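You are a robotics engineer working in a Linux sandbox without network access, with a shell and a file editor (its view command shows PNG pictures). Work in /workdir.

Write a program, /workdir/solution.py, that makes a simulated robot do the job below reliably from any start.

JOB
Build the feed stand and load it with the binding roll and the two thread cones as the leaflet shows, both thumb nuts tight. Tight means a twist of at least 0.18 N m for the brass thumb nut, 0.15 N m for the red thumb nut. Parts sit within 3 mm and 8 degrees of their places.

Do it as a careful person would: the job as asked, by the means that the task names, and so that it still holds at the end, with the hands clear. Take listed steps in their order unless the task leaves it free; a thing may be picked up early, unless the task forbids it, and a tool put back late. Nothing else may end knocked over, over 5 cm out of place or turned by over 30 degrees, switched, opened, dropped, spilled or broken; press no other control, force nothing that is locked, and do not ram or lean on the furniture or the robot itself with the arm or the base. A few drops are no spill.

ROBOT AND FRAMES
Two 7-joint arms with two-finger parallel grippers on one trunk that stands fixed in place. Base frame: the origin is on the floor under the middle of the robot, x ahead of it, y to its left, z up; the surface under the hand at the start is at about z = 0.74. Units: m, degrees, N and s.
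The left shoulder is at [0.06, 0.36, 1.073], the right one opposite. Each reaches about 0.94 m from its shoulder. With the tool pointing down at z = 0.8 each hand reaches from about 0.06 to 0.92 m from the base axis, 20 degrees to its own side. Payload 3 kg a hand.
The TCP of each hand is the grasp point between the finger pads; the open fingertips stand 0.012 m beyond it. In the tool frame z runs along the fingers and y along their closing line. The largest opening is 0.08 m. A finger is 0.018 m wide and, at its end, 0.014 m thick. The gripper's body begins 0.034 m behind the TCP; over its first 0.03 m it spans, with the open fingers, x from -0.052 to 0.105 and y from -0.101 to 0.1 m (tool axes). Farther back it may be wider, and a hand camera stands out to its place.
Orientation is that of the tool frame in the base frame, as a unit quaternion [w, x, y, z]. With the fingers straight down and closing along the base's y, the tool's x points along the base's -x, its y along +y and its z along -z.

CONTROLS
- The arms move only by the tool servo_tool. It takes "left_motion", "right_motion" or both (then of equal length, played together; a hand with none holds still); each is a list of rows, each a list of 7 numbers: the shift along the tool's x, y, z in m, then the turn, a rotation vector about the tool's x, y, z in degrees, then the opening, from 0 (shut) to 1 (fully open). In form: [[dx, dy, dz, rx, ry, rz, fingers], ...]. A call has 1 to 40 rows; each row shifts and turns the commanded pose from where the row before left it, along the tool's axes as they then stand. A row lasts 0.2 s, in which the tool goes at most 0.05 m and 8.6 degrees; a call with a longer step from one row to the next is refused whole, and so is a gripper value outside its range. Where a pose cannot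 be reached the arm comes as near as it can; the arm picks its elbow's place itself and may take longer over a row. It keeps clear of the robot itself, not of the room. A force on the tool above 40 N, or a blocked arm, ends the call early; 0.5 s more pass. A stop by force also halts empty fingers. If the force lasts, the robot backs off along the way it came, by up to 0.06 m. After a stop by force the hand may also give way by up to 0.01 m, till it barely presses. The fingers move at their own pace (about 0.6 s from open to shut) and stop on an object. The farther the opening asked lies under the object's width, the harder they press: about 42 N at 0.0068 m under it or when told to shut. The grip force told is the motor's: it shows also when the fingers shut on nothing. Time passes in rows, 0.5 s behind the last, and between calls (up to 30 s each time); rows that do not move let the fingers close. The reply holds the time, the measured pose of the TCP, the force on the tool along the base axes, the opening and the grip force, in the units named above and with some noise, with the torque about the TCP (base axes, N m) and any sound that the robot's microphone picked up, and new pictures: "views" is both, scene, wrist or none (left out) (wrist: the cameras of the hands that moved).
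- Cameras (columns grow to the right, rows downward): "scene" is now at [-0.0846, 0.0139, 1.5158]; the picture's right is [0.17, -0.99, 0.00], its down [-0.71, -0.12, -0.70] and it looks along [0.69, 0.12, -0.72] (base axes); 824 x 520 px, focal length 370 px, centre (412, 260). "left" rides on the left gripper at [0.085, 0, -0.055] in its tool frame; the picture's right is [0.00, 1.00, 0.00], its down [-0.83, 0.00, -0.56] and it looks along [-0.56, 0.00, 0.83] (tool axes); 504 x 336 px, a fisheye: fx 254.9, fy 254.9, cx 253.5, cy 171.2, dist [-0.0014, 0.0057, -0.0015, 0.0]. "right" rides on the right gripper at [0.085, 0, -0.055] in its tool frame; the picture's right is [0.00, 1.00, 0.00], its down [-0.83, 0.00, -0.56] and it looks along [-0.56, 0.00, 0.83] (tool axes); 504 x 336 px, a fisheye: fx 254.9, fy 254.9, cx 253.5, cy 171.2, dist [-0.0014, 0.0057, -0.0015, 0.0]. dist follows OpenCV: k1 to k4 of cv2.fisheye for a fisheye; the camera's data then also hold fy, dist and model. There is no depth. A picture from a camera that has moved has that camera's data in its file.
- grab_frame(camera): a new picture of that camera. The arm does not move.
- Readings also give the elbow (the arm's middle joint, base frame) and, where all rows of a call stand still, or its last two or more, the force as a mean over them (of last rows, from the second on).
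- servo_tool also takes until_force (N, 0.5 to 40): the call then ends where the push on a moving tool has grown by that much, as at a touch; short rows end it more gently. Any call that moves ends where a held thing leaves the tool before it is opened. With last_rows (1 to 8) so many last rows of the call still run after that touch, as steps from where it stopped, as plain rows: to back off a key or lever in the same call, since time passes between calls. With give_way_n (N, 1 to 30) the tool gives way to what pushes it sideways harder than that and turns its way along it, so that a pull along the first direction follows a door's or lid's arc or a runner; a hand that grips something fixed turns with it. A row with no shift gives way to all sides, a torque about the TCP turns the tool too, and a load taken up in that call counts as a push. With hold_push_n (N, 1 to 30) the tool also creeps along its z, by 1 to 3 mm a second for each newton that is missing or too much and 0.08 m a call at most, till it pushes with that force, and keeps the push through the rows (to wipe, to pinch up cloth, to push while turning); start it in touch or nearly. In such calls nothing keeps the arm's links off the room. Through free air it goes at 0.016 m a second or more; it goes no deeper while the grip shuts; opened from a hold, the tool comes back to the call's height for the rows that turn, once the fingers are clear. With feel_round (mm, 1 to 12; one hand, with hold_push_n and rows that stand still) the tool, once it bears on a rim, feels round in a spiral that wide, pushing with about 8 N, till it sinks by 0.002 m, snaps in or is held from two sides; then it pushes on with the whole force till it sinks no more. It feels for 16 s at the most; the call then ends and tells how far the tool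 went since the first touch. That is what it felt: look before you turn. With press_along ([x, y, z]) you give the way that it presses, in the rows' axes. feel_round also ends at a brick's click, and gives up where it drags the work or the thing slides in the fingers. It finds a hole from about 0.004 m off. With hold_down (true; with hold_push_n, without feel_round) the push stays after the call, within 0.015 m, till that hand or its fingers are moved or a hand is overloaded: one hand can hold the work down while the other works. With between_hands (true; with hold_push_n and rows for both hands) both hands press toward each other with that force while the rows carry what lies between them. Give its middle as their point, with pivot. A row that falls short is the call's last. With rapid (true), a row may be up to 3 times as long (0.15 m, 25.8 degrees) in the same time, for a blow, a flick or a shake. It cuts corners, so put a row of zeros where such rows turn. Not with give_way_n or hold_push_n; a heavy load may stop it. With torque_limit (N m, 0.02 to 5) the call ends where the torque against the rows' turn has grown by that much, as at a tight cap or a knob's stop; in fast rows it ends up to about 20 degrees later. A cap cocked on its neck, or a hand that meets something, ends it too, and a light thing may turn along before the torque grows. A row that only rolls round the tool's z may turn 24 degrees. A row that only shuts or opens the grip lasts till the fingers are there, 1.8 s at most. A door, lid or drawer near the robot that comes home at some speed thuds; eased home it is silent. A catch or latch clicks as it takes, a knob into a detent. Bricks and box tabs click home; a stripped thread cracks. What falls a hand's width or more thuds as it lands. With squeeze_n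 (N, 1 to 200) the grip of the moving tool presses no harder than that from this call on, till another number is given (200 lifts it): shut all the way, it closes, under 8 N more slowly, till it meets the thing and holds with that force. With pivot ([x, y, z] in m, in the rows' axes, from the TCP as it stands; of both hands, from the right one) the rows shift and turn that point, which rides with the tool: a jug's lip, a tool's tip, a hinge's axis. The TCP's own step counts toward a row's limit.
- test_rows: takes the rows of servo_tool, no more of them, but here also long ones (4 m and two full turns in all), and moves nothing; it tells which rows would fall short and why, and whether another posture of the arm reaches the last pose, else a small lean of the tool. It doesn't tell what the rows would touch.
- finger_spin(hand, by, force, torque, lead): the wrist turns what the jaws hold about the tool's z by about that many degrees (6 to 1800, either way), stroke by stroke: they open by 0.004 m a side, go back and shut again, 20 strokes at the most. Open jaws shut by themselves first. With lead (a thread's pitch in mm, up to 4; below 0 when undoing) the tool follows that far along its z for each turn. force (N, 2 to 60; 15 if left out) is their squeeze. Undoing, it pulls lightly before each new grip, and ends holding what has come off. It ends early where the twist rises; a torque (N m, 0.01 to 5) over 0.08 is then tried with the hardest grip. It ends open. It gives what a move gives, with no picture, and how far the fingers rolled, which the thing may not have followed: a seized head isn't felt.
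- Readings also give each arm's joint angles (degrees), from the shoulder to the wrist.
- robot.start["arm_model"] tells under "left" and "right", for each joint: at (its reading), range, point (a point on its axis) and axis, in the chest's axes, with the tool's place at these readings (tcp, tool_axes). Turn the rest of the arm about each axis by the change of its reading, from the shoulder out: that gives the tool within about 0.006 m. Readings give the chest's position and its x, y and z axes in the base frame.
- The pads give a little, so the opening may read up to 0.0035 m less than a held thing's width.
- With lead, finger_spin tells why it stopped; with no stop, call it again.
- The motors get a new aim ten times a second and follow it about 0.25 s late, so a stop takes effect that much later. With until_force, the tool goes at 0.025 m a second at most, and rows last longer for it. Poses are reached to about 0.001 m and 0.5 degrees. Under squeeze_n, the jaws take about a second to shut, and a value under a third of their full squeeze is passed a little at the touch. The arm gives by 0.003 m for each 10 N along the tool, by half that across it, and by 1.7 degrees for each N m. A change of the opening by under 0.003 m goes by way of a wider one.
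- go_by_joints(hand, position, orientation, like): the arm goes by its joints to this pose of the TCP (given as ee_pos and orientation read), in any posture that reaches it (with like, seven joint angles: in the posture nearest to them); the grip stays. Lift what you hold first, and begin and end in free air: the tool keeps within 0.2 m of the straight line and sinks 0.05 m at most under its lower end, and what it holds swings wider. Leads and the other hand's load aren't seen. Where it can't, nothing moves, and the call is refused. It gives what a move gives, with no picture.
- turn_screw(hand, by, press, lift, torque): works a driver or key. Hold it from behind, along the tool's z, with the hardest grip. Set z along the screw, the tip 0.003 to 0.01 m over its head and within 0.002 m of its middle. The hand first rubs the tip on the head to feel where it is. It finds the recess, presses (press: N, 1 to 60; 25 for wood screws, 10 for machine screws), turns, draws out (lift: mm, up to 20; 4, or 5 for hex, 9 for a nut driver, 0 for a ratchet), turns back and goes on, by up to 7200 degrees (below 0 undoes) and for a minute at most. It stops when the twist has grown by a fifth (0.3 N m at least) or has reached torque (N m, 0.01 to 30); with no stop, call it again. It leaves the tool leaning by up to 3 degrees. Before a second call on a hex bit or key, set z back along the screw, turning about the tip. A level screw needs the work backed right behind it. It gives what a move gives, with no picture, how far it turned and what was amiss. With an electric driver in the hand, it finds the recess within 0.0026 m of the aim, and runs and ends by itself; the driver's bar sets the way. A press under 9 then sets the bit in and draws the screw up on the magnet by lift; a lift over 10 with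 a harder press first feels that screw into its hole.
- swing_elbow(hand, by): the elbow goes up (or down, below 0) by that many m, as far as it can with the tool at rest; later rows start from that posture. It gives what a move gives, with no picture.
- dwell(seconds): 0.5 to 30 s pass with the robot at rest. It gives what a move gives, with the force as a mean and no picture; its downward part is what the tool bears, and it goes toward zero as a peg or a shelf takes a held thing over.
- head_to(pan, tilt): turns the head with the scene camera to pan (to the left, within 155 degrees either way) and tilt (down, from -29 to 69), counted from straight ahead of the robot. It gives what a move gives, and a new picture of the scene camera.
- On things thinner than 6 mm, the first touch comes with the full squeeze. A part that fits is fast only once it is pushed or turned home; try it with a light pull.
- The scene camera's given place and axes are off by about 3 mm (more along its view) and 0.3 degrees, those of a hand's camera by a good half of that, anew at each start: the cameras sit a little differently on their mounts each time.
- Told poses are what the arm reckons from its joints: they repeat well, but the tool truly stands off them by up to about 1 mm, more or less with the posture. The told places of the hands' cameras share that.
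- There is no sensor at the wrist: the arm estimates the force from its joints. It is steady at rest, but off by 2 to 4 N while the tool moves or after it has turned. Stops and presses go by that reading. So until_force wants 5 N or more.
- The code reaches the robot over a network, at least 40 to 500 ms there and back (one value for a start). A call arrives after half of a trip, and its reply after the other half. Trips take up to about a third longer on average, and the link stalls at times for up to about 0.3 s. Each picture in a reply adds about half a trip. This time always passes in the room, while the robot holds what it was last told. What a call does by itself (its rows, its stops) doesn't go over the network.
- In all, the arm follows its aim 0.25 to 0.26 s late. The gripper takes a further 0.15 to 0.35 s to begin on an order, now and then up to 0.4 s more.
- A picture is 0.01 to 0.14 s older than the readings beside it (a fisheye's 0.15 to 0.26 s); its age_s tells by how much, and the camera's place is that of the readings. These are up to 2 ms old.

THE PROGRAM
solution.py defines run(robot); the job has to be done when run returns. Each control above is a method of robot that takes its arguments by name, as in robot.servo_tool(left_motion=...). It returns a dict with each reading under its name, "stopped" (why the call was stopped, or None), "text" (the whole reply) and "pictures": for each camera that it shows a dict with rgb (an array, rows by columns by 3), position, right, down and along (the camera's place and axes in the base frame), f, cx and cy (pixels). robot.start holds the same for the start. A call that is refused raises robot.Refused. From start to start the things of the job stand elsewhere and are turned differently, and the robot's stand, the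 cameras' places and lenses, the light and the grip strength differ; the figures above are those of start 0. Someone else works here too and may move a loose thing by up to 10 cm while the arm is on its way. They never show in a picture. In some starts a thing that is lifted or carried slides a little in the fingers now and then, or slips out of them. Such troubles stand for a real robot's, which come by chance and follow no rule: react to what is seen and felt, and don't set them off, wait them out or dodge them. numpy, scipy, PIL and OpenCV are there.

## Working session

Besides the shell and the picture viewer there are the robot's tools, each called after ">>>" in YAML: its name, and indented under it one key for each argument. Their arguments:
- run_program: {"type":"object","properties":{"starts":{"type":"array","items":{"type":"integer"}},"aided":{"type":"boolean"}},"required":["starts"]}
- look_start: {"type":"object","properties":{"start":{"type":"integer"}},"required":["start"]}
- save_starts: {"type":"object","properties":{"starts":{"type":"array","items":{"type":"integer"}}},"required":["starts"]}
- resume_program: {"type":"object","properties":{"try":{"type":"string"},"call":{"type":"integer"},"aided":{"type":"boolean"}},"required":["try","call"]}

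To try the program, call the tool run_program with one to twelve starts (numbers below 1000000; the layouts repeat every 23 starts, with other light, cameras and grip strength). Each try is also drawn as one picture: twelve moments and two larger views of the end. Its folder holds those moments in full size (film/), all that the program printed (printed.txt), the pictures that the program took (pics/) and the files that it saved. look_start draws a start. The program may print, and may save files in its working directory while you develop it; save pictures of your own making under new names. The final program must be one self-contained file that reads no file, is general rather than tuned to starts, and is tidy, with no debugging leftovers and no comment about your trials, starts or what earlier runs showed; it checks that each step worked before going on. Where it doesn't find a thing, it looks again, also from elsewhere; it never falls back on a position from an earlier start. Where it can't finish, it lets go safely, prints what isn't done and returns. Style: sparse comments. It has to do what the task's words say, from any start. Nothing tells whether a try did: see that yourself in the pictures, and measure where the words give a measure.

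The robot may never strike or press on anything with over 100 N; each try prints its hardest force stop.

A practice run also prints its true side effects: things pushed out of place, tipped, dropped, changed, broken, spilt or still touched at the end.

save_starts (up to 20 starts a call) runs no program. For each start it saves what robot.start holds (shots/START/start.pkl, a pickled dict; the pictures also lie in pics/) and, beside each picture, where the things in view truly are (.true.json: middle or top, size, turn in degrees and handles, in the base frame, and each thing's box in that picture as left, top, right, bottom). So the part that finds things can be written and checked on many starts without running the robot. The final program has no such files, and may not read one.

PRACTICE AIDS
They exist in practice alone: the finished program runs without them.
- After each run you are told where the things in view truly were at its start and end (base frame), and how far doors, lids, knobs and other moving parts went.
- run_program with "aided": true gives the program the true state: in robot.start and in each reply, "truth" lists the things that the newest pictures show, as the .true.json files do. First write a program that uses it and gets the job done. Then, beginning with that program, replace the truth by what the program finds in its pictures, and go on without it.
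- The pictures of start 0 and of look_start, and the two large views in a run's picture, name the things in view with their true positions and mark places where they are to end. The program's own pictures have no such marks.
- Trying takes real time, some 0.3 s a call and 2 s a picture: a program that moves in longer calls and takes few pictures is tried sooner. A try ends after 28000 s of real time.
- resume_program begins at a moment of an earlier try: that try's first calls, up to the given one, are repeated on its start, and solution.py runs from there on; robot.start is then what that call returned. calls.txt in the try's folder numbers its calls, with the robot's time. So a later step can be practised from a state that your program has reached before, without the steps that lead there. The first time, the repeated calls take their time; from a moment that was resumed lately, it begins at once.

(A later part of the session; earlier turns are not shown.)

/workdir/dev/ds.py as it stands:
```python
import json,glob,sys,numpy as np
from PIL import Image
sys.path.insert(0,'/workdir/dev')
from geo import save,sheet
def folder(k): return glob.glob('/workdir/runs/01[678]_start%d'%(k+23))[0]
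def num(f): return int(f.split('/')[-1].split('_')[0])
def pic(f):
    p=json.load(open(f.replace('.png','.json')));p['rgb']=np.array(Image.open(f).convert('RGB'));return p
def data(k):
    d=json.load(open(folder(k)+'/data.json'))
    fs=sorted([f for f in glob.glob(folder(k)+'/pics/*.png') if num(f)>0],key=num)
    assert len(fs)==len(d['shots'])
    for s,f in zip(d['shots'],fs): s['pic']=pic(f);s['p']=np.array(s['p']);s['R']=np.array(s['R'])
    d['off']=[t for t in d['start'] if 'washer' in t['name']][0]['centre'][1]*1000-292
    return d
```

```bash
cd /workdir && cat src/a_geometry.py src/b_shapes.py src/c_vision.py
```

```text
"""Builds the feed stand from the kit on the table. Lengths are in mm and angles in degrees."""
from collections import namedtuple
from contextlib import contextmanager, suppress

import cv2
import numpy as np
from scipy.spatial.transform import Rotation

UP = np.array([0., 0., 1.])
DOWN = np.diag([-1., 1., -1.])
inverse = np.linalg.inv


# ---------------------------------------------------------------- geometry

def turn(x=0., y=0., z=0.):
    return Rotation.from_rotvec([x, y, z], degrees=True).as_matrix()


def pose(place=(0, 0, 0), axes=np.eye(3)):
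    T = np.eye(4)
    T[:3, :3], T[:3, 3] = axes, place
    return T


def apply(T, points):
    return np.asarray(points, float) @ T[:3, :3].T + T[:3, 3]


def shifted(T, by):
    return pose(T[:3, 3] + by, T[:3, :3])


def raised(T, by):
    return shifted(T, by * UP)


def spun(T, by):
    return T @ pose(axes=turn(z=by))


def unit(v):
    return v / np.maximum(np.linalg.norm(v, axis=-1, keepdims=True), 1e-9)


def dot(a, b):
    return (a * b).sum(-1)


def angle(a, b):
    return np.degrees(np.arccos(np.clip(dot(a, b), -1, 1)))


def swing(a, b):
    """Rotation vector of the shortest turn from direction a to direction b."""
    return unit(np.cross(a, b) + [1e-7, 0, 0]) * angle(a, b)


def tilt(T):
    return angle(T[:3, 2], UP)


def heading(v):
    return np.degrees(np.arctan2(v[1], v[0]))


def apart(a, b):
    return np.hypot(a[0] - b[0], a[1] - b[1])


def grid(*axes):
    return np.stack(np.meshgrid(*axes, indexing='ij'), -1).reshape(-1, len(axes))


def ramp(x, zero, one):
    return np.clip((x - zero) / (one - zero), 0, 1)


def hidden(points, eye, columns):
    """Which points lie behind upright cylinders (x, y, radius, bottom, top), seen from the eye."""
    if not len(columns):
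        return np.zeros(len(points), bool)
    ray = (eye - points)[:, None]
    rise = np.where(abs(ray[..., 2]) < 1e-3, 1e-3, ray[..., 2])
    a, b = ((columns[:, k] - points[:, None, 2]) / rise for k in (3, 4))
    first, last = np.maximum(np.minimum(a, b), 0), np.minimum(np.maximum(a, b), 1)
    to, flat = columns[:, :2] - points[:, None, :2], ray[..., :2]
    along = np.clip(dot(to, flat) / (dot(flat, flat) + 1e-9), first, last)
    return ((first < last) & (np.linalg.norm(to - along[..., None] * flat, axis=2) < columns[:, 2])).any(1)


# ---------------------------------------------------------------- shapes

RED, ORANGE, YELLOW, GREEN, BLUE, WOOD, BLACK, WHITE, GREY, MAT, ANY = range(11)


class Shape:
    """A body of turned and square pieces, with its origin in the middle of its foot.

    edges: place, direction, normals of the two faces, rounding, colour. skin: place, normal, colour.
    """

    def __init__(self):
        self.edges, self.skin = np.zeros((0, 14)), np.zeros((0, 7))
        self.walls, self.slabs = [], np.zeros((0, 5))
        self.round, self.solid_to = True, np.inf

    def _add(self, name, vectors, *numbers):
        rows = np.hstack(np.broadcast_arrays(*vectors))
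        setattr(self, name, np.vstack([getattr(self, name), np.c_[rows, np.tile(numbers, (len(rows), 1))]]))

    def turned(self, colour, *profile, at=(0, 0)):
        """Adds a piece by its profile of (radius, height, rounding), from the top outward and down."""
        rounding = [(*corner, 0)[2] for corner in profile]
        profile, centre = np.array([corner[:2] for corner in profile], float), np.r_[at, 0]
        steps = np.diff(profile, axis=0)
        normals = unit(np.c_[-steps[:, 1], steps[:, 0]])

        def spokes(count):
            a = (np.arange(count) + 0.5) * 2 * np.pi / count
            return np.c_[np.cos(a), np.sin(a), 0 * a]

        for k, (r, z) in enumerate(profile[1:-1]):
            out = spokes(int(np.clip(3 * r + 0.5, 20, 72)))
            faces = [out * n[0] + UP * n[1] for n in normals[k:k + 2]]
            self._add('edges', [centre + out * r + UP * z, np.cross(UP, out), *faces], rounding[k + 1], colour)
        for a, b, n in zip(profile, profile[1:], normals):
            length = np.linalg.norm(b - a)
            if n[0] > -0.5 and length > 2.5:
                for r, z in np.linspace(a, b, int(length / 20) + 3)[1:-1]:
                    out = spokes(12)
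                    self._add('skin', [centre + out * r + UP * z, out * n[0] + UP * n[1]], colour)
            if n[0] > 0.5:
                if length > 5:
                    self.walls.append((centre, a, b, n, colour))
                cuts = np.linspace(a, b, int(length / 22) + 2)
                for top, foot in zip(cuts, cuts[1:]):
                    self.slabs = np.vstack([self.slabs, [*at, max(top[0], foot[0]), foot[1], top[1]]])
        self.round &= not any(at)
        return self

    def square(self, colour, width, length, foot, top, rounding=0, at=(0, 0), hole=False):
        centre, half, e = np.r_[at, (foot + top) / 2], np.array([width, length, top - foot]) / 2, np.eye(3)
        for k in range(3):
            i, j = (k + 1) % 3, (k + 2) % 3
            run = np.linspace(-0.85, 0.85, int(np.clip(half[k] / 2, 6, 36)))[:, None] * e[k]
            for a, b in grid([-1, 1], [-1, 1]):
                place, faces = centre + half * (run + a * e[i] + b * e[j]), [a * e[i], b * e[j]]
                if not hole:
                    self._add('edges', [place, e[k], *faces], rounding, colour)
                elif faces[0][2] + faces[1][2] > 0:
                    self._add('edges', [place, e[k], UP, UP - sum(faces)], rounding, colour)
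            if not hole and min(half[i], half[j]) * 15 > max(half[i], half[j]):
                spots = grid(*[np.linspace(-0.6, 0.6, int(np.clip(half[m] / 15, 2, 6))) for m in (i, j)]) @ e[[i, j]]
                for a in (-1, 1):
                    self._add('skin', [centre + half * (spots + a * e[k]), a * e[k]], colour)
        if not hole and width < 50:
            cuts = np.linspace(foot, top, int((top - foot) / 22) + 2)
            self.slabs = np.vstack([self.slabs] + [[*at, width / 2, a, b] for a, b in zip(cuts, cuts[1:])])
        self.round = False
        return self

    def outline(self, eye):
        """Edges seen from the eye: place, direction, outward side (zero for a crease), colour."""
        place, run, one, two, rounding, colour = np.split(self.edges, [3, 6, 9, 12, 13], axis=1)
        sight = unit(eye - place)
        front = np.c_[dot(one, sight), dot(two, sight)] > 0.02
        across, crease = unit(np.cross(run, sight)), front.all(1, keepdims=True)
        out = across * np.sign(dot(across, one + two))[:, None] * ~crease
        place = place + rounding * (out + crease * unit(one + two) - (one + two) / (1 + dot(one, two))[:, None])
        found = [np.hstack([place, run, out, colour])[front.any(1)]]
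        for centre, a, b, n, colour in self.walls:
            to = eye - centre
            reach = (a[0] - n[1] / n[0] * (to[2] - a[1])) / max(np.hypot(*to[:2]), 1e-6)
            if abs(reach) < 0.95:
                for side in np.arctan2(to[1], to[0]) + np.array([-1, 1]) * np.arccos(reach):
                    out = np.array([np.cos(side), np.sin(side), 0])
                    ends = [centre + out * r + UP * z for r, z in (a, b)]
                    line = np.linspace(*ends, int(np.clip(abs(a[1] - b[1]) / 2.5 + 0.1, 5, 24)) + 2)[1:-1]
                    rest = np.r_[unit(ends[0] - ends[1]), out * n[0] + UP * n[1], colour]
                    found.append(np.c_[line, np.tile(rest, (len(line), 1))])
        return self._unhidden(np.vstack(found), eye)

    def surface(self, eye):
        return self._unhidden(self.skin[dot(self.skin[:, 3:6], unit(eye - self.skin[:, :3])) > 0.25], eye)

    def _unhidden(self, rows, eye):
        lifted = rows[:, :3] + 1.5 * unit(eye - rows[:, :3])
        return rows[~hidden(lifted, eye, self.cores)]

    def __add__(self, other):
        both = Shape()
        for name in ('edges', 'skin', 'slabs'):
            setattr(both, name, np.vstack([getattr(self, name), getattr(other, name)]))
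        both.walls, both.round, both.solid_to = self.walls + other.walls, self.round and other.round, self.solid_to
        return both

    def columns(self, T):
        """Upright cylinders that enclose the body at this pose."""
        s, c = np.sin(np.radians(tilt(T))), abs(T[2, 2])
        half, r = (self.slabs[:, 4] - self.slabs[:, 3]) / 2, self.slabs[:, 2]
        middle = apply(T, np.c_[self.slabs[:, :2], self.slabs[:, 3] + half])
        rise = r * s + half * c
        return np.c_[middle[:, :2], np.hypot(r, half * s), middle[:, 2] - rise, middle[:, 2] + rise]

    def distance(self, points):
        x, y, r, foot, top = self.slabs.T
        beside = np.hypot(points[:, :1] - x, points[:, 1:2] - y) - r
        beyond = np.maximum(points[:, 2:] - top, foot - points[:, 2:])
        return np.hypot(np.maximum(beside, 0), np.maximum(beyond, 0)).min(1)

    @property
    def cores(self):
        return np.minimum(self.slabs * [1, 1, 0.85, 1, 1] - [0, 0, 0.5, 0, 0.5], [np.inf] * 4 + [self.solid_to])

    @property
    def height(self):
        return self.edges[:, 2].max()

    @property
    def radius(self):
        return np.hypot(*self.edges[:, :2].T).max()

    @property
    def taper(self):
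        return max([np.degrees(np.arcsin(n[1])) for _, a, b, n, _ in self.walls if a[1] - b[1] > 30], default=0)

    def rested(self, place, axes, level):
        """The pose with its middle over a place and its lowest point on a level."""
        T = pose(np.r_[place[:2], 0] - axes[:, 2] * self.height / 2, axes)
        return raised(T, level - apply(T, self.edges[:, :3])[:, 2].min())


def ring(colour, hole, radius, height, rounding):
    return Shape().turned(colour, (hole, height - 2), (hole, height), (radius, height, rounding), (radius, 0, rounding),
                          (hole, 0), (hole, 2))


def nut(colour, hole, radius, height):
    return Shape().turned(colour, (hole, height - 3), (hole, height - 1), (hole + 1, height), (radius - 0.9, height),
                          (radius, height - 1.9), (radius, 1.9), (radius - 0.9, 0), (hole + 1, 0), (hole, 1), (hole, 3))


def flange(colour, hub, flat, height):
    return Shape().turned(colour, (4.3, height - 2), (4.3, height), (flat, height), (hub, height - hub + flat), (hub, 3.5),
                          (59.8, 3.5, 0.6), (59.8, 0, 0.6), (4.3, 0))


def plate():
    shape = Shape().turned(BLACK, (4.4, 0.5), (4.4, 3), (28, 3), (28, 8), (30, 8, 0.5), (30, 0, 0.8), (4.4, 0), (4.4, 0.5))
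    shape.solid_to = 0
    return shape


def cone(colour):
    return (Shape().turned(colour, (12, 84), (14.5, 84), (17.5, 80), (26, 8), (22, 3))
            .turned(ANY, (10, 88), (10, 90), (12, 90), (12.5, 84)).turned(ANY, (22, 3), (22, 0), (19, 0), (19, 2)))


def guide():
    shape = Shape().square(BLACK, 20, 20, 0, 22, 0.8).turned(BLACK, (3.3, 20), (3.3, 22), (10, 22))
    for eye in ((-64, -49), (-64, 49)):
        shape.turned(WHITE, (2.5, 12), (2.5, 14), (6, 14), (6, 11), (2.5, 11), at=eye)
        shape.slabs = np.vstack([shape.slabs] + [[*np.multiply(eye, k), 2, 11, 14] for k in np.arange(0.2, 0.9, 0.09)])
    return shape


def base():
    shape = Shape().square(BLUE, 149.8, 340.1, 0, 12.1, 3)
    for at, radius, bright, top in ((SPINDLE, 4, 70, 86.1), (ROLLER_PIN, 3.05, 45.5, 47)):
        shape.turned(ANY, (0, top), (radius, top, 1.2), (radius, bright), (0, bright), at=at)
        shape.turned(BLUE, (radius, bright - 2), (radius, 12), at=at)
    for at in SOCKETS:
        shape.turned(BLUE, (3.95, 28), (3.95, 29.6, 0.3), (11.75, 29.6, 0.75), (11.75, 12), at=at)
    shape.square(BLUE, 24.25, 24.25, 12, 42, 0.35, MAST_SOCKET)
    return shape.square(BLUE, 12.9, 12.9, 12, 42, 0.3, MAST_SOCKET, hole=True)


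SPINDLE, ROLLER_PIN, MAST_SOCKET = (-0.1, 100), (-56.2, 29.9), (45.85, -71.35)
SOCKETS = [(-18.4, -22.5), (-18.4, -120.65)]

SHAPES = {
    'base': base(),
    'mat': Shape().square(MAT, 336, 878, 11, 12),
    'peg': Shape().turned(WOOD, (0, 0), (7.5, 0), (7.5, -9), (0, -9)),
    'cup': Shape().turned(WOOD, (4.3, 14), (4.3, 16), (10.3, 16), (10.3, 0), (0, 0)),
    'block': Shape().square(WOOD, 26, 26, 0, 28),
    'yellow flange': flange(YELLOW, 15, 14, 17.5),
    'white flange': flange(WHITE, 19.2, 17, 15.4),
    'roll': (Shape().turned(BLACK, (23, 25), (48, 25, 2), (48, 0, 2), (23, 0))
             .turned(WOOD, (20, 22), (20, 25), (23, 25), (30, 25))),
    'red cone': cone(RED),
    'black cone': cone(BLACK),
    'pad': ring(ORANGE, 4.35, 25.5, 8.2, 1.3),
    'washer': ring(RED, 4.7, 24.85, 4.3, 0.65),
    'plate': plate(),
    'roller': Shape().turned(GREEN, (3.45, 28), (3.45, 30.2), (10.8, 30.2, 0.6), (10.8, 28, 0.6), (8, 28), (8, 2.2),
                             (10.8, 2.2, 0.6), (10.8, 0, 0.6), (3.45, 0), (3.45, 2)),
    'holder': Shape().turned(WHITE, (4.1, 38), (4.1, 40.5), (11.4, 40.5), (13.5, 38), (17.4, 0), (4.1, 0), (4.1, 2)),
    'brass nut': nut(YELLOW, 4.25, 15.25, 14),
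    'red nut': nut(RED, 3.2, 12.4, 12),
    'guide': guide(),
    'mast': Shape().square(ANY, 12, 12, 0, 168, 0.5).turned(ANY, (0, 180.5), (3, 180.5, 1), (3, 168)),
    'pin': Shape().turned(ANY, (0, 84), (4.05, 84, 1), (4.05, 0, 1), (0, 0)),
    'spring': ring(ANY, 5.7, 7.65, 16.1, 1.9),
}

# ---------------------------------------------------------------- pictures

TABLE_TOP, MAT_TOP = 740, 752
CAMERA_FROM_TOOL = np.array([0, -39.2, -93.3])  # in the camera's axes


def hand_pieces(opening):
    """Corners of the fingers and the palm in the tool frame."""
    finger = np.array([(0, 12), (14, 12), (0, -6), (16, -6), (12, -34), (29, -24), (29, -34)], float)
    fingers = [np.array([(x, side * (opening / 2 + y), z) for y, z in finger for x in (-9.5, 9.5)]) for side in (-1, 1)]
    return fingers, [grid([-23, 23], [y, y + 17], [-34, -50]) for y in range(-102, 102, 17)]


def sample(image, pixels):
    flat = pixels.reshape(-1, pixels.shape[-2], 2).astype(np.float32)
    found = cv2.remap(image, flat[..., 0], flat[..., 1], cv2.INTER_LINEAR)
    return found.reshape(pixels.shape[:-1] + image.shape[2:])


class View:
    """A picture of a hand's camera, with its colours taken relative to the mat."""

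    def __init__(self, picture, tool, opening, mount, mat_colour=None):
        u, _, v = np.linalg.svd(np.array([picture[k] for k in ('right', 'down', 'along')], float).T)
        self.told = pose(tool[:3, 3] + u @ v @ CAMERA_FROM_TOOL, u @ v)
        self.mount, self.tool, self.opening = mount, tool, opening
        self.focal, self.lens = np.array([picture['f'], picture['fy']]), picture['dist']
        self.centre = np.array([picture['cx'], picture['cy']]) - 0.5
        rgb = np.asarray(picture['rgb'], np.float32)
        lit = cv2.circle(np.zeros(rgb.shape[:2], np.float32), self.centre.astype(int).tolist(), 272, 1, -1)
        lit[:3] = lit[-3:] = lit[:, :3] = lit[:, -3:] = 0
        fingers, palm = hand_pieces(opening)
        self.field = self.without(lit, [apply(tool, corners) for corners in palm], 5)
        self.clear = self.without(self.field, [apply(tool, corners) for corners in fingers], 5)
        logs = np.log(cv2.GaussianBlur(rgb, (0, 0), 0.8) + 8)
        self.mat_colour = self._mat_colour(logs, mat_colour)
        self.image = (cv2.GaussianBlur(rgb, (0, 0), 0.6) + 8) * np.exp(-self.mat_colour)
        self.colours = self._classes(logs - self.mat_colour)

    @property
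    def camera(self):
        return self.told @ self.mount

    @property
    def eye(self):
        return self.camera[:3, 3]

    def project(self, points):
        camera = self.camera
        q = (points - camera[:3, 3]) @ camera[:3, :3]
        r = np.hypot(q[..., 0], q[..., 1]) + 1e-9
        a = np.arctan2(r, q[..., 2])
        bent = a * np.polyval([*self.lens[::-1], 1], a * a)
        return self.centre + self.focal * q[..., :2] * (bent / r)[..., None]

    def rays(self):
        """Directions of every other pixel, in the camera's axes."""
        rows, columns = (np.arange(0.5, n, 2) for n in self.clear.shape)
        bent = (np.stack(np.meshgrid(columns, rows), -1) - self.centre) / self.focal
        a = np.linalg.norm(bent, axis=2, keepdims=True)
        return np.dstack([unit(bent) * np.sin(a), np.cos(a)])

    def slopes(self, points):
        """Pixels of the points, and how they move with each coordinate."""
        pixels = self.project(points[:, None] + 0.1 * np.eye(4, 3, -1))
        return pixels[:, 0], 10 * (pixels[:, 1:] - pixels[:, :1])

    def without(self, mask, bodies, border):
        mask = mask.copy()
        for corners in bodies:
            hull = cv2.convexHull(self.project(corners).astype(np.int32))
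            cv2.fillConvexPoly(mask, hull, 0)
            cv2.polylines(mask, [hull], True, 0, border)
        return mask

    def shows(self, points):
        pixels, (x, y, z) = self.project(points), apply(inverse(self.tool), points).T
        before_fingers = (z < 30) & ((x > 10) | (abs(y) < self.opening / 2 - 1))
        return np.where(before_fingers, sample(self.field, pixels), sample(self.clear, pixels)) > 0.9

    def _mat_colour(self, logs, before):
        spots = grid(np.arange(560, 870, 8.), np.arange(-340, 450, 8.), [MAT_TOP])
        spots = spots[self.shows(spots)]
        if len(spots) < 50:
            return before if before is not None else np.median(logs.reshape(-1, 3), 0)
        seen = sample(logs, self.project(spots))
        colour = np.median(seen, 0) if before is None else before
        for _ in range(3):
            off = seen - colour
            alike = (np.ptp(off, axis=1) < 0.07) & (abs(off[:, 1]) < 0.45)
            if alike.sum() > 30:
                colour = np.median(seen[alike], 0)
        return colour

    def _classes(self, logs):
        red, blue, light = logs[..., 0] - logs[..., 1], logs[..., 2] - logs[..., 1], logs.max(2)

        def near(r, b, reach):
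            return ramp(np.hypot(red - r, blue - b), 1.25 * reach, 0.75 * reach)

        grey = near(0.02, 0.03, 0.16)
        plain = (near(0, 0, 0.07) * (abs(light) < 0.4) * self.clear).astype(np.float32)
        around = cv2.blur(plain * light, (71, 71)) / (cv2.blur(plain, (71, 71)) + 0.03)
        mat = near(0, 0, 0.11) * ramp(abs(light - around), 0.35, 0.15)
        blue_base, wood = near(-0.21, 0.25, 0.17), near(0.23, -0.23, 0.17)
        maps = [ramp(red, 0.5, 0.7) * ramp(blue, -0.45, -0.3),
                near(0.52, -0.7, 0.25),
                ramp(blue, -0.45, -0.65) * ramp(red + 0.5 * blue, 0.15, 0.0),
                ramp(red, -0.2, -0.35) * ramp(blue, -0.05, -0.2),
                blue_base,
                wood,
                ramp(light, -0.5, -0.75) * near(0.02, 0.05, 0.3),
                grey * ramp(light - around + 3 * red, 0.1, 0.3),
                near(0.02, 0.05, 0.2) * (1 - mat),
                mat,
                np.full_like(red, 0.5)]
        return np.vstack(maps).astype(np.float32)

    def colour(self, pixels, classes):
        """How well the pixels match their colour classes."""
        rows = np.clip(pixels[..., 1], 0, len(self.clear) - 1) + classes * len(self.clear)
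        return sample(self.colours, np.stack([pixels[..., 0], rows], -1))

    def features(self, shape, T, others, kind='outline'):
        """The shape's outline or surface points that this picture shows, in the base frame."""
        rows = getattr(shape, kind)(apply(inverse(T), self.eye))
        count = len(rows)
        rows[:, :3] = apply(T, rows[:, :3])
        for k in range(3, rows.shape[1] - 1, 3):
            rows[:, k:k + 3] = rows[:, k:k + 3] @ T[:3, :3].T
        if count:
            rows = rows[self.shows(rows[:, :3]) & ~hidden(rows[:, :3], self.eye, others)]
        return rows, len(rows) / max(count, 1)


def edge_frames(view, rows):
    """Pixels, slopes and image normals of outline points, and which of them border the body."""
    pixels, slopes = view.slopes(rows[:, :3])
    run = unit(np.einsum('ni,nij->nj', rows[:, 3:6], slopes))
    normals = run[:, ::-1] * [1, -1]
    outward = dot(normals, np.einsum('ni,nij->nj', rows[:, 6:9], slopes))
    return pixels, slopes, normals * np.where(outward < 0, -1, 1)[:, None], outward != 0


def likeness(shape, T, views, others, shifts=np.zeros((1, 3))):
    """How well the shape matches the pictures at each shift of its pose, from 0 to about 1."""
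    total, weight = np.zeros(len(shifts)), 0.1
    for view in views:
        rows, share = view.features(shape, T, others)
        if share < 0.2 or len(rows) < 8:
            continue
        rows = rows[::len(rows) // 100 + 1]
        pixels, slopes, normals, rim = edge_frames(view, rows)
        pixels = pixels + np.einsum('si,nij->snj', shifts, slopes)
        inner, outer = pixels - 1.5 * normals, pixels + 1.5 * normals
        step = np.linalg.norm(np.sqrt(sample(view.image, inner)) - np.sqrt(sample(view.image, outer)), axis=2)
        step = ramp(step, 0.03, 0.2)
        border = np.where(rows[:, 9] == ANY, 0.7 * step, view.colour(inner, rows[:, 9]) - view.colour(outer, rows[:, 9]))
        skin, _ = view.features(shape, T, others, 'surface')
        skin, filled = skin[skin[:, 6] != ANY], step
        if len(skin):
            pixels, slopes = view.slopes(skin[:, :3])
            filled = view.colour(pixels + np.einsum('si,nij->snj', shifts, slopes), skin[:, 6])
        score = step.mean(1) + (border * rim).sum(1) / max(rim.sum(), 1) + filled.mean(1)
        trust = share * min(1, 250 / np.linalg.norm(T[:3, 3] - view.eye))
        total, weight = total + trust * score / 2.5, weight + trust
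    return total / weight


def search(shape, T, views, others, shifts):
    scores = likeness(shape, T, views, others, shifts)
    return scores.max(), shifted(T, shifts[scores.argmax()])


def edge_offsets(view, rows, window):
    """How far the nearest fitting edge lies from each outline point, in pixels along its normal."""
    pixels, slopes, normals, rim = edge_frames(view, rows)
    steps = np.arange(-window - 2, window + 2.01, 0.5)
    line = pixels[:, None] + steps[:, None] * normals[:, None]
    aside = (normals[:, ::-1] * [1, -1])[:, None]
    profile = sum(sample(view.image, line + k * aside) for k in (-1, 0, 1)) / 3
    slope = np.linalg.norm(profile[:, 4:-2] - profile[:, 2:-4], axis=2)
    own = view.colour(line, rows[:, 9:])
    inner, outer = own[:, :-6], own[:, 6:]
    fitting = 0.15 + np.where(rim[:, None], inner * (1 - 0.7 * outer), inner * outer)
    steps = steps[3:-3]
    peaks = np.zeros(slope.shape, bool)
    peaks[:, 1:-1] = (slope[:, 1:-1] >= slope[:, 2:]) & (slope[:, 1:-1] > slope[:, :-2])
    contrast = slope / np.sqrt(profile[:, 3:-3].mean(2) + 0.01) / 2
    best = (peaks * np.sqrt(contrast) * fitting * np.exp(-(steps / window) ** 2)).argmax(1).clip(1, len(steps) - 2)
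    n = np.arange(len(rows))
    before, peak, after = (slope[n, best + k] for k in (-1, 0, 1))
    offsets = steps[best] + (0.25 * (before - after) / np.minimum(before - 2 * peak + after, -1e-6)).clip(-0.5, 0.5)
    weights = peaks[n, best] * ramp(contrast[n, best], 0.012, 0.06) * ramp(fitting[n, best], 0.1, 0.5) * np.where(rim, 1, 0.5)
    return offsets, weights, np.einsum('nij,nj->ni', slopes, normals)


def support(shape, T, views, others):
    """How much edge lies on the outline beyond what chance would give, as a share of the shape's edge points."""
    total = 0
    for view in views:
        rows, _ = view.features(shape, T, others)
        if len(rows):
            offsets, weights, _ = edge_offsets(view, rows, 2)
            total += (weights * np.exp(-(offsets / 0.7) ** 2) - 0.12).sum()
    return total / len(shape.edges) / len(views)


def refine(shape, T, views, others, spread, about=None, mount=None, windows=(4, 3, 2, 2, 1.5)):
    """Fits the pose to the edges in the pictures, and with it the camera's mount if one is given.

    spread: how far the pose may be off along and round the axes of the frame `about`.
    Also gives the share of edges that fit.
    """
    about = pose(apply(T, UP * shape.height / 2)) if about is None else about
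    spread = np.r_[spread, [1.5, 1.5, 2, 0.25, 0.25, 0.25] if mount is not None else []]
    prior, moved, share = np.diag(1 / np.maximum(spread, 1e-3) ** 2), np.zeros(len(spread)), 0
    for window in windows:
        found = []
        for view in views:
            rows, _ = view.features(shape, T, others)
            if len(rows) >= 8:
                offsets, weights, by_place = edge_offsets(view, rows, window)
                frames = [(about, 1)] + [(view.camera, -1)] * (mount is not None)
                found.append(np.column_stack([offsets, weights] + [
                    sign * by @ frame[:3, :3] for frame, sign in frames
                    for by in (by_place, np.radians(np.cross(rows[:, :3] - frame[:3, 3], by_place)))]))
        if not found:
            return T, 0
        offsets, weights, by = np.split(np.vstack(found), [1, 2], axis=1)
        change = np.zeros(len(spread))
        for _ in range(6):
            misses = offsets - by @ change[:, None]
            trust = weights / (1 + (misses / (0.25 * window)) ** 2)
            change = np.linalg.solve(by.T @ (trust * by) + prior, (by.T @ (trust * offsets))[:, 0] - prior @ moved)
        share = np.mean((abs(misses) < 0.8) & (weights > 0.1))
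        moved += change
        T = about @ pose(change[:3], turn(*change[3:6])) @ inverse(about) @ T
        about = shifted(about, about[:3, :3] @ change[:3])
        if mount is not None:
            mount[:] = mount @ pose(change[6:9], turn(*change[9:]))
    return T, share
```

```bash
cd /workdir && cat dev/devlog.py dev/lib.py dev/show.py dev/tail.sh; ls; ls runs 2>/dev/null | tail -12
```

```text
# ---- development logging
import pickle, time
REC = dict(views={}, fits=[], calls=0, moves=[])
STATE = {}
def _r(v, n=1): return np.round(np.asarray(v, float), n).tolist()
def _rv(T): return Rotation.from_matrix(T[:3, :3]).as_rotvec(degrees=True)
def _d(A, B, at=None):
    at = np.zeros(3) if at is None else at
    return '%s %s' % (_r(apply(B, at) - apply(A, at)), _r(_rv(pose(axes=B[:3, :3] @ A[:3, :3].T))))
LINES = []
def say(*a):
    LINES.append('%4d %5.0f ' % (REC['calls'], STATE.get('t', 0)) + ' '.join(map(str, a)))
    open('log.txt', 'a').write(LINES[-1] + '\n')
def _fit(kind, thing, T, views, **k):
    b = STATE['job'].bench
    REC['fits'].append(dict(kind=kind, name=thing.name, standing=thing.standing, before=thing.T, T=T, views=[v.id for v in views], others=b.screens(thing), call=REC['calls'], **k))
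TRUE = {'washer': 'washer', 'white flange': 'white', 'roll': 'binding', 'yellow flange': 'yellow', 'spring': 'spring', 'roller': 'roller', 'pin': 'spool pin', 'plate': 'plate', 'pad': 'foam', 'holder': 'holder', 'black cone': 'black thread', 'red cone': 'red thread'}
def _true(thing, T):
    mid = apply(T, UP * thing.shape.height / 2)
    L = [t for t in STATE.get('truth') or [] if TRUE.get(thing.name, '?') in t['name']]
    if not L: return ''
    t = min(L, key=lambda t: np.linalg.norm(mid - 1000 * np.array(t['centre'])))
    return 'TRUE-est %s tilt %s' % (_r(1000 * np.array(t['centre']) - mid), t['tilt'])
def log(kind, *a):
    if kind == 'follow':
        arm, part, opt = a
        REC['moves'].append((REC['calls'], arm.side, part[-1], arm.tool, arm.force, arm.width, arm.reply[arm.side + '_joint angles'], opt, arm.reply[arm.side + '_elbow']))
        if arm.reply['stopped'] and 'until_force' not in opt: say('STOPPED', arm.reply['stopped'], _r(arm.tool[:3, 3]))
        extra = [l for l in arm.reply['text'].split('\n') if any(w in l.lower() for w in ('sound', 'thud', 'crack', 'click', 'heard', 'microphone'))]
        if extra: say('SOUND', extra)
    elif kind == 'view':
        arm, v = a; v.id = REC['calls']
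        REC['views'][v.id] = dict(side=arm.side, tool=arm.tool, width=arm.width, mount=arm.mount, mat_colour=v.mat_colour, truth=arm.reply.get('truth'))
    elif kind == 'base': say('base', _r(a[0][:3, 3]), _r(_rv(a[0])), _r(a[1], 2))
    elif kind == 'calibrated': say('calibrated', a[0].side, _r(a[1][:3, 3]), _r(_rv(a[1]), 2), 'mount', _r(a[0].mount[:3, 3]), _r(_rv(a[0].mount), 2), _r(a[2], 2))
    elif kind == 'found': say('found', a[0].name, _r(a[1], 2), *(() if a[0].T is None else (_r(a[0].T[:3, 3]), 't%d' % tilt(a[0].T), a[0].standing)))
    elif kind == 'inspect':
        t, T, views, score, share = a; _fit(kind, t, T, views, score=score); say('  inspect', t.name, _d(t.T, T), 'score %.2f share %.2f' % (score, share), _true(t, T))
    elif kind == 'hold':
        arm, firm, slid, views, scores, took = a; t = arm.held; I = inverse(arm.tool); _fit(kind, t, firm, views, slid=slid, scores=scores)
        say('  hold', 'firm', _d(I @ t.T, I @ firm), 'slid', _d(I @ t.T, I @ slid), _r(scores, 2), 'SLID' * took, _true(t, firm))
    elif kind == 'host':
        t, T, views, share = a; _fit(kind, t, T, views, score=share); say('  host', t.name, _d(t.T, T, UP * t.shape.height), 'share %.2f' % share, 'at', _r(T[:3, 3]), 't%.1f' % tilt(T))
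    elif kind == 'onpost':
        t, goal, T, views, score, share = a; _fit(kind, t, T, views, score=score); say('  onpost', t.name, _r(T[:3, 3] - goal.seat[:3, 3]), 't%.1f' % tilt(T), 'score %.2f share %.2f' % (score, share), _true(t, T))
    elif kind == 'plan':
        name, p, goal = a
        say('PLAN', name, *(('none',) if not p.arm else (p.thing.name, p.arm.side, 'cost %.1f pitch %d' % (p.cost, angle(p.grip.tool[:3, 2], -UP)), 'from', _r(p.thing.T[:3, 3], 0), '' if p.goal is goal else 'to %s' % _r(p.goal.T[:3, 3], 0))))
        pickle.dump(REC, open('rec.pkl', 'wb'))
    elif kind == 'aim':
        arm, goal = a; t = arm.held
        if 'truth' in STATE['robot'].start and t.name in TRUE and goal.host:
            r = STATE['robot'].grab_frame(camera=arm.side); REC['calls'] += 1
            v = View(r['pictures'][arm.side], arm.tool, arm.width, arm.mount, arm.mat_colour); v.id = REC['calls']
            REC['views'][v.id] = dict(side=arm.side, tool=arm.tool, width=arm.width, mount=arm.mount, mat_colour=v.mat_colour, truth=r.get('truth'))
            _fit('aim', t, t.T, [v], goal=goal.T)
            L = [q for q in r.get('truth') or [] if TRUE[t.name] in q['name']]
            if L:
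                q = min(L, key=lambda q: np.linalg.norm(t.middle - 1000 * np.array(q['centre'])))
                b = STATE['job'].bench.base.T; nominal = np.array([695, 60 + 50 * round((b[1, 3] - 60) / 50), 0]) + apply(inverse(b), goal.T[:3, 3])
                e = (1000 * np.array(q['centre']) - nominal) * [1, 1, 0]
                say('  AIM', t.name, 'true miss', _r(e[:2], 2), 'tool', _r((e @ arm.tool[:3, :3])[:2], 2), 'believed', _r((t.middle - goal.T[:3, 3])[:2], 2), 'tilt', q['tilt'])
    elif kind == 'grip': say('  grip w %.1f (%.1f) F %s' % (a[0].width, a[1].grip.width, _r(a[0].force)), a[0].reply[a[0].side + '_grasp_force'])
    elif kind in ('touch', 'entry', 'down', 'push'): say('  ' + kind, 'left %.1f F %s' % (a[1], _r(a[0].force)), 'z %.1f' % a[0].tool[2, 3], 'stop' if a[0].reply['stopped'] else '')
    elif kind == 'stroke': say('    stroke', a[1], 'w %.1f F %s M %s z %.1f' % (a[0].width, _r(a[0].force), a[0].reply[a[0].side + '_moment'], a[0].tool[2, 3]), a[0].reply[a[0].side + '_grasp_force'])
    elif kind == 'trouble':
        import sys
        say('TROUBLE', sys.exc_info()[1]); pickle.dump(a[0].bench, open('bench%d.pkl' % REC['calls'], 'wb')) if False else None
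    else: say(kind, *a)
class Counting:
    def __init__(s, robot): s.robot = robot; s.start = robot.start; s.Refused = robot.Refused
    def __getattr__(s, name):
        def call(**k):
            r = getattr(s.robot, name)(**k); REC['calls'] += 1
            STATE['t'] = r.get('time_s', STATE.get('t', 0))
            if r.get('pictures'): STATE['truth'] = r.get('truth')
            return r
        return call
def run(robot):
    STATE['robot'] = robot; job = STATE['job'] = Job(Counting(robot))
    try:
        job.build()
    finally:
        REC['end'] = [(t.name, t.T, t.seated) for t in [job.bench.base] + job.bench.parts]
        pickle.dump(REC, open('rec.pkl', 'wb'))
import sys,glob,os
sys.path.insert(0,'/workdir/dev')
from ds import *
from geo import axes
for _f in sorted(glob.glob('/workdir/src/[a-z]_*.py')): exec(compile(open(_f).read(),_f,'exec'))
NONE=np.zeros((0,5))
def tool_of(p):
    A=axes(p).T;N=np.array([[0,1,0],[-.8262,0,-.5634],[-.5634,0,.8262]]).T
    return pose(1000*np.array(p['position'])-A@CAMERA_FROM_TOOL,A@N.T)
def views_of(d):
    out={}
    for side in ('left','right'):
        mount=np.eye(4);col=None;out[side]=[]
        for s in d['shots']:
            if s['side']!=side: continue
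            v=View(s['pic'],tool_of(s['pic']),80,mount,col);col=v.mat_colour;v.rgb=s['pic']['rgb'];v.tag=s['tag'];out[side].append(v)
    return out
def overlay(v,items,others=NONE,size=320,box=None,pad=8):
    R=[v.features(sh,T,others)[0] for sh,T in items];R=np.vstack(R)
    if not len(R): return np.zeros((size,size,3),np.uint8)
    uv=v.project(R[:,:3]);b=uv if box is None else v.project(box)
    c=(b.min(0)+b.max(0))/2;h=(b.max(0)-b.min(0)).max()/2+pad;k=size/2/h
    M=np.array([[-k,0,size/2+k*c[0]],[0,-k,size/2+k*c[1]]])
    im=cv2.warpAffine((255*(v.rgb/255.)**0.7).astype(np.uint8),M,(size,size),flags=cv2.INTER_CUBIC)
    for q,r in zip(uv@M[:,:2].T+M[:,2],R): cv2.circle(im,tuple(int(a) for a in np.round(q)),1,(255,0,255) if r[6:9].any() else (0,255,255),-1)
    return im
PAL=np.array([(255,0,0),(255,140,0),(255,255,0),(0,200,0),(0,80,255),(150,100,50),(0,0,0),(255,255,255),(255,0,255),(120,160,150)],float)
def classes(v):
    m=v.colours.reshape(11,*v.clear.shape)[:10].copy();m[8]*=0.6;m[9]*=0.5
    im=np.where((m.max(0)>0.3)[...,None],PAL[m.argmax(0)],70)*(0.4+0.6*v.clear[...,None])
    return im.astype(np.uint8)[::-1,::-1]
import pickle
def calibrated(k):
    d=data(k);V=views_of(d);C=pickle.load(open('/workdir/dev/calib.pkl','rb'))
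    for side in V: V[side][0].mount[:]=C[k,side][0]
    d['base']=C[k,'left'][1];d['bases']={s:C[k,s][1] for s in V}
    return d,V
def rv(T): return Rotation.from_matrix(T[:3,:3]).as_rotvec(degrees=True)
TRUE={'washer':'washer','white flange':'white','roll':'binding','yellow flange':'yellow','spring':'spring','roller':'roller','pin':'spool pin','plate':'plate','pad':'foam','holder':'holder','black cone':'black thread','red cone':'red thread'}
def true_err(d,name,T):
    mid=apply(T,UP*SHAPES[name].height/2)
    if name=='mast': return np.linalg.norm(mid-[845,-338+d['off'],842]),0
    if name=='guide': return np.linalg.norm(mid-[863.5,181+d['off'],772]),0
    if name not in TRUE: return -1,0
    return min((np.linalg.norm(mid-1000*np.array(t['centre'])),t['tilt']) for t in d['start'] if TRUE[name] in t['name'])
def log(*a,**k): pass
def bench_of(k):
    b=Bench();b.base.T,b.mat,P=pickle.load(open('/workdir/dev/found%d.pkl'%k,'rb'))
    for t,(T,st) in zip(b.parts,P): t.T,t.standing=T,st
    return b
class Fake:
    start={s+k:v for s,y in (('left',.38),('right',-.38)) for k,v in (('_opening',.08),('_orientation',[0,0,1,0]),('_ee_pos',[.43,y,1.1]),('_ft_force',[0,0,0]),('_joint angles',[0]*7),('_moment',[0]*3))}
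def run_dir(n): return glob.glob('/workdir/runs/%03d_*'%n)[0] if isinstance(n,int) else '/workdir/runs/'+n.replace('_','_start').replace('startstart','start')
class Run:
    def __init__(s,n):
        s.dir=run_dir(n);s.rec=pickle.load(open(s.dir+'/rec.pkl','rb'));s.fits=s.rec['fits']
        fs=sorted([f for f in glob.glob(s.dir+'/pics/*.png') if num(f)>0 and 'scene' not in f],key=num)
        s.files={};s.cache={};k=0
        for i in sorted(s.rec['views']):
            r=s.rec['views'][i]
            while k<len(fs) and (r['side'] not in fs[k] or np.linalg.norm(1000*np.array(json.load(open(fs[k][:-3]+'json'))['position'])-apply(r['tool'],[85,0,-55]))>4): k+=1
            if k<len(fs): s.files[i]=fs[k];k+=1
    def view(s,i):
        if i not in s.cache:
            r=s.rec['views'][i];p=pic(s.files[i]);v=View(p,r['tool'],r['width'],r['mount'],r['mat_colour']);v.rgb=p['rgb'];v.id=i;v.truth=r['truth'];v.side=r['side'];s.cache[i]=v
        return s.cache[i]
def look_of(f): return SHAPES[f['name']]+SHAPES[STANDS[f['name']]] if f['standing'] else SHAPES[f['name']]
def raw(v,P,size=320,pad=8):
    uv=v.project(P);c=(uv.min(0)+uv.max(0))/2;h=(uv.max(0)-uv.min(0)).max()/2+pad;k=size/2/h
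    M=np.array([[-k,0,size/2+k*c[0]],[0,-k,size/2+k*c[1]]])
    return cv2.warpAffine((255*(v.rgb/255.)**0.7).astype(np.uint8),M,(size,size),flags=cv2.INTER_CUBIC)
"""show.py run call[,call..] [kind] : overlays of the fits made at these calls"""
from lib import *
r=Run(sys.argv[1]);calls=[int(c) for c in sys.argv[2].split(',')];ims=[]
for f in r.fits:
    if f['call'] in calls and (len(sys.argv)<4 or f['kind'] in sys.argv[3]):
        v=r.view(f['views'][-1]);sh=look_of(f);box=apply(f['T'],sh.edges[:,:3])
        if f['name']=='base': box=box[np.linalg.norm(box-v.tool[:3,3],axis=1)<160]
        ims+=[raw(v,box,400),overlay(v,[(sh,f['T'])],f['others'],400,box)]
sheet('show',ims,4)
#!/bin/bash
awk -v a=$2 -v b=$3 '$1>=a && $1<=b' /workdir/runs/${1/_/_start}/log.txt | cut -c1-175
build.py
dev
pics
runs
shots
solution.py
src
start0
022_start1
022_start16
022_start5
022_start6
023_start0
023_start1
023_start12
023_start16
023_start2
023_start3
023_start5
023_start6
```

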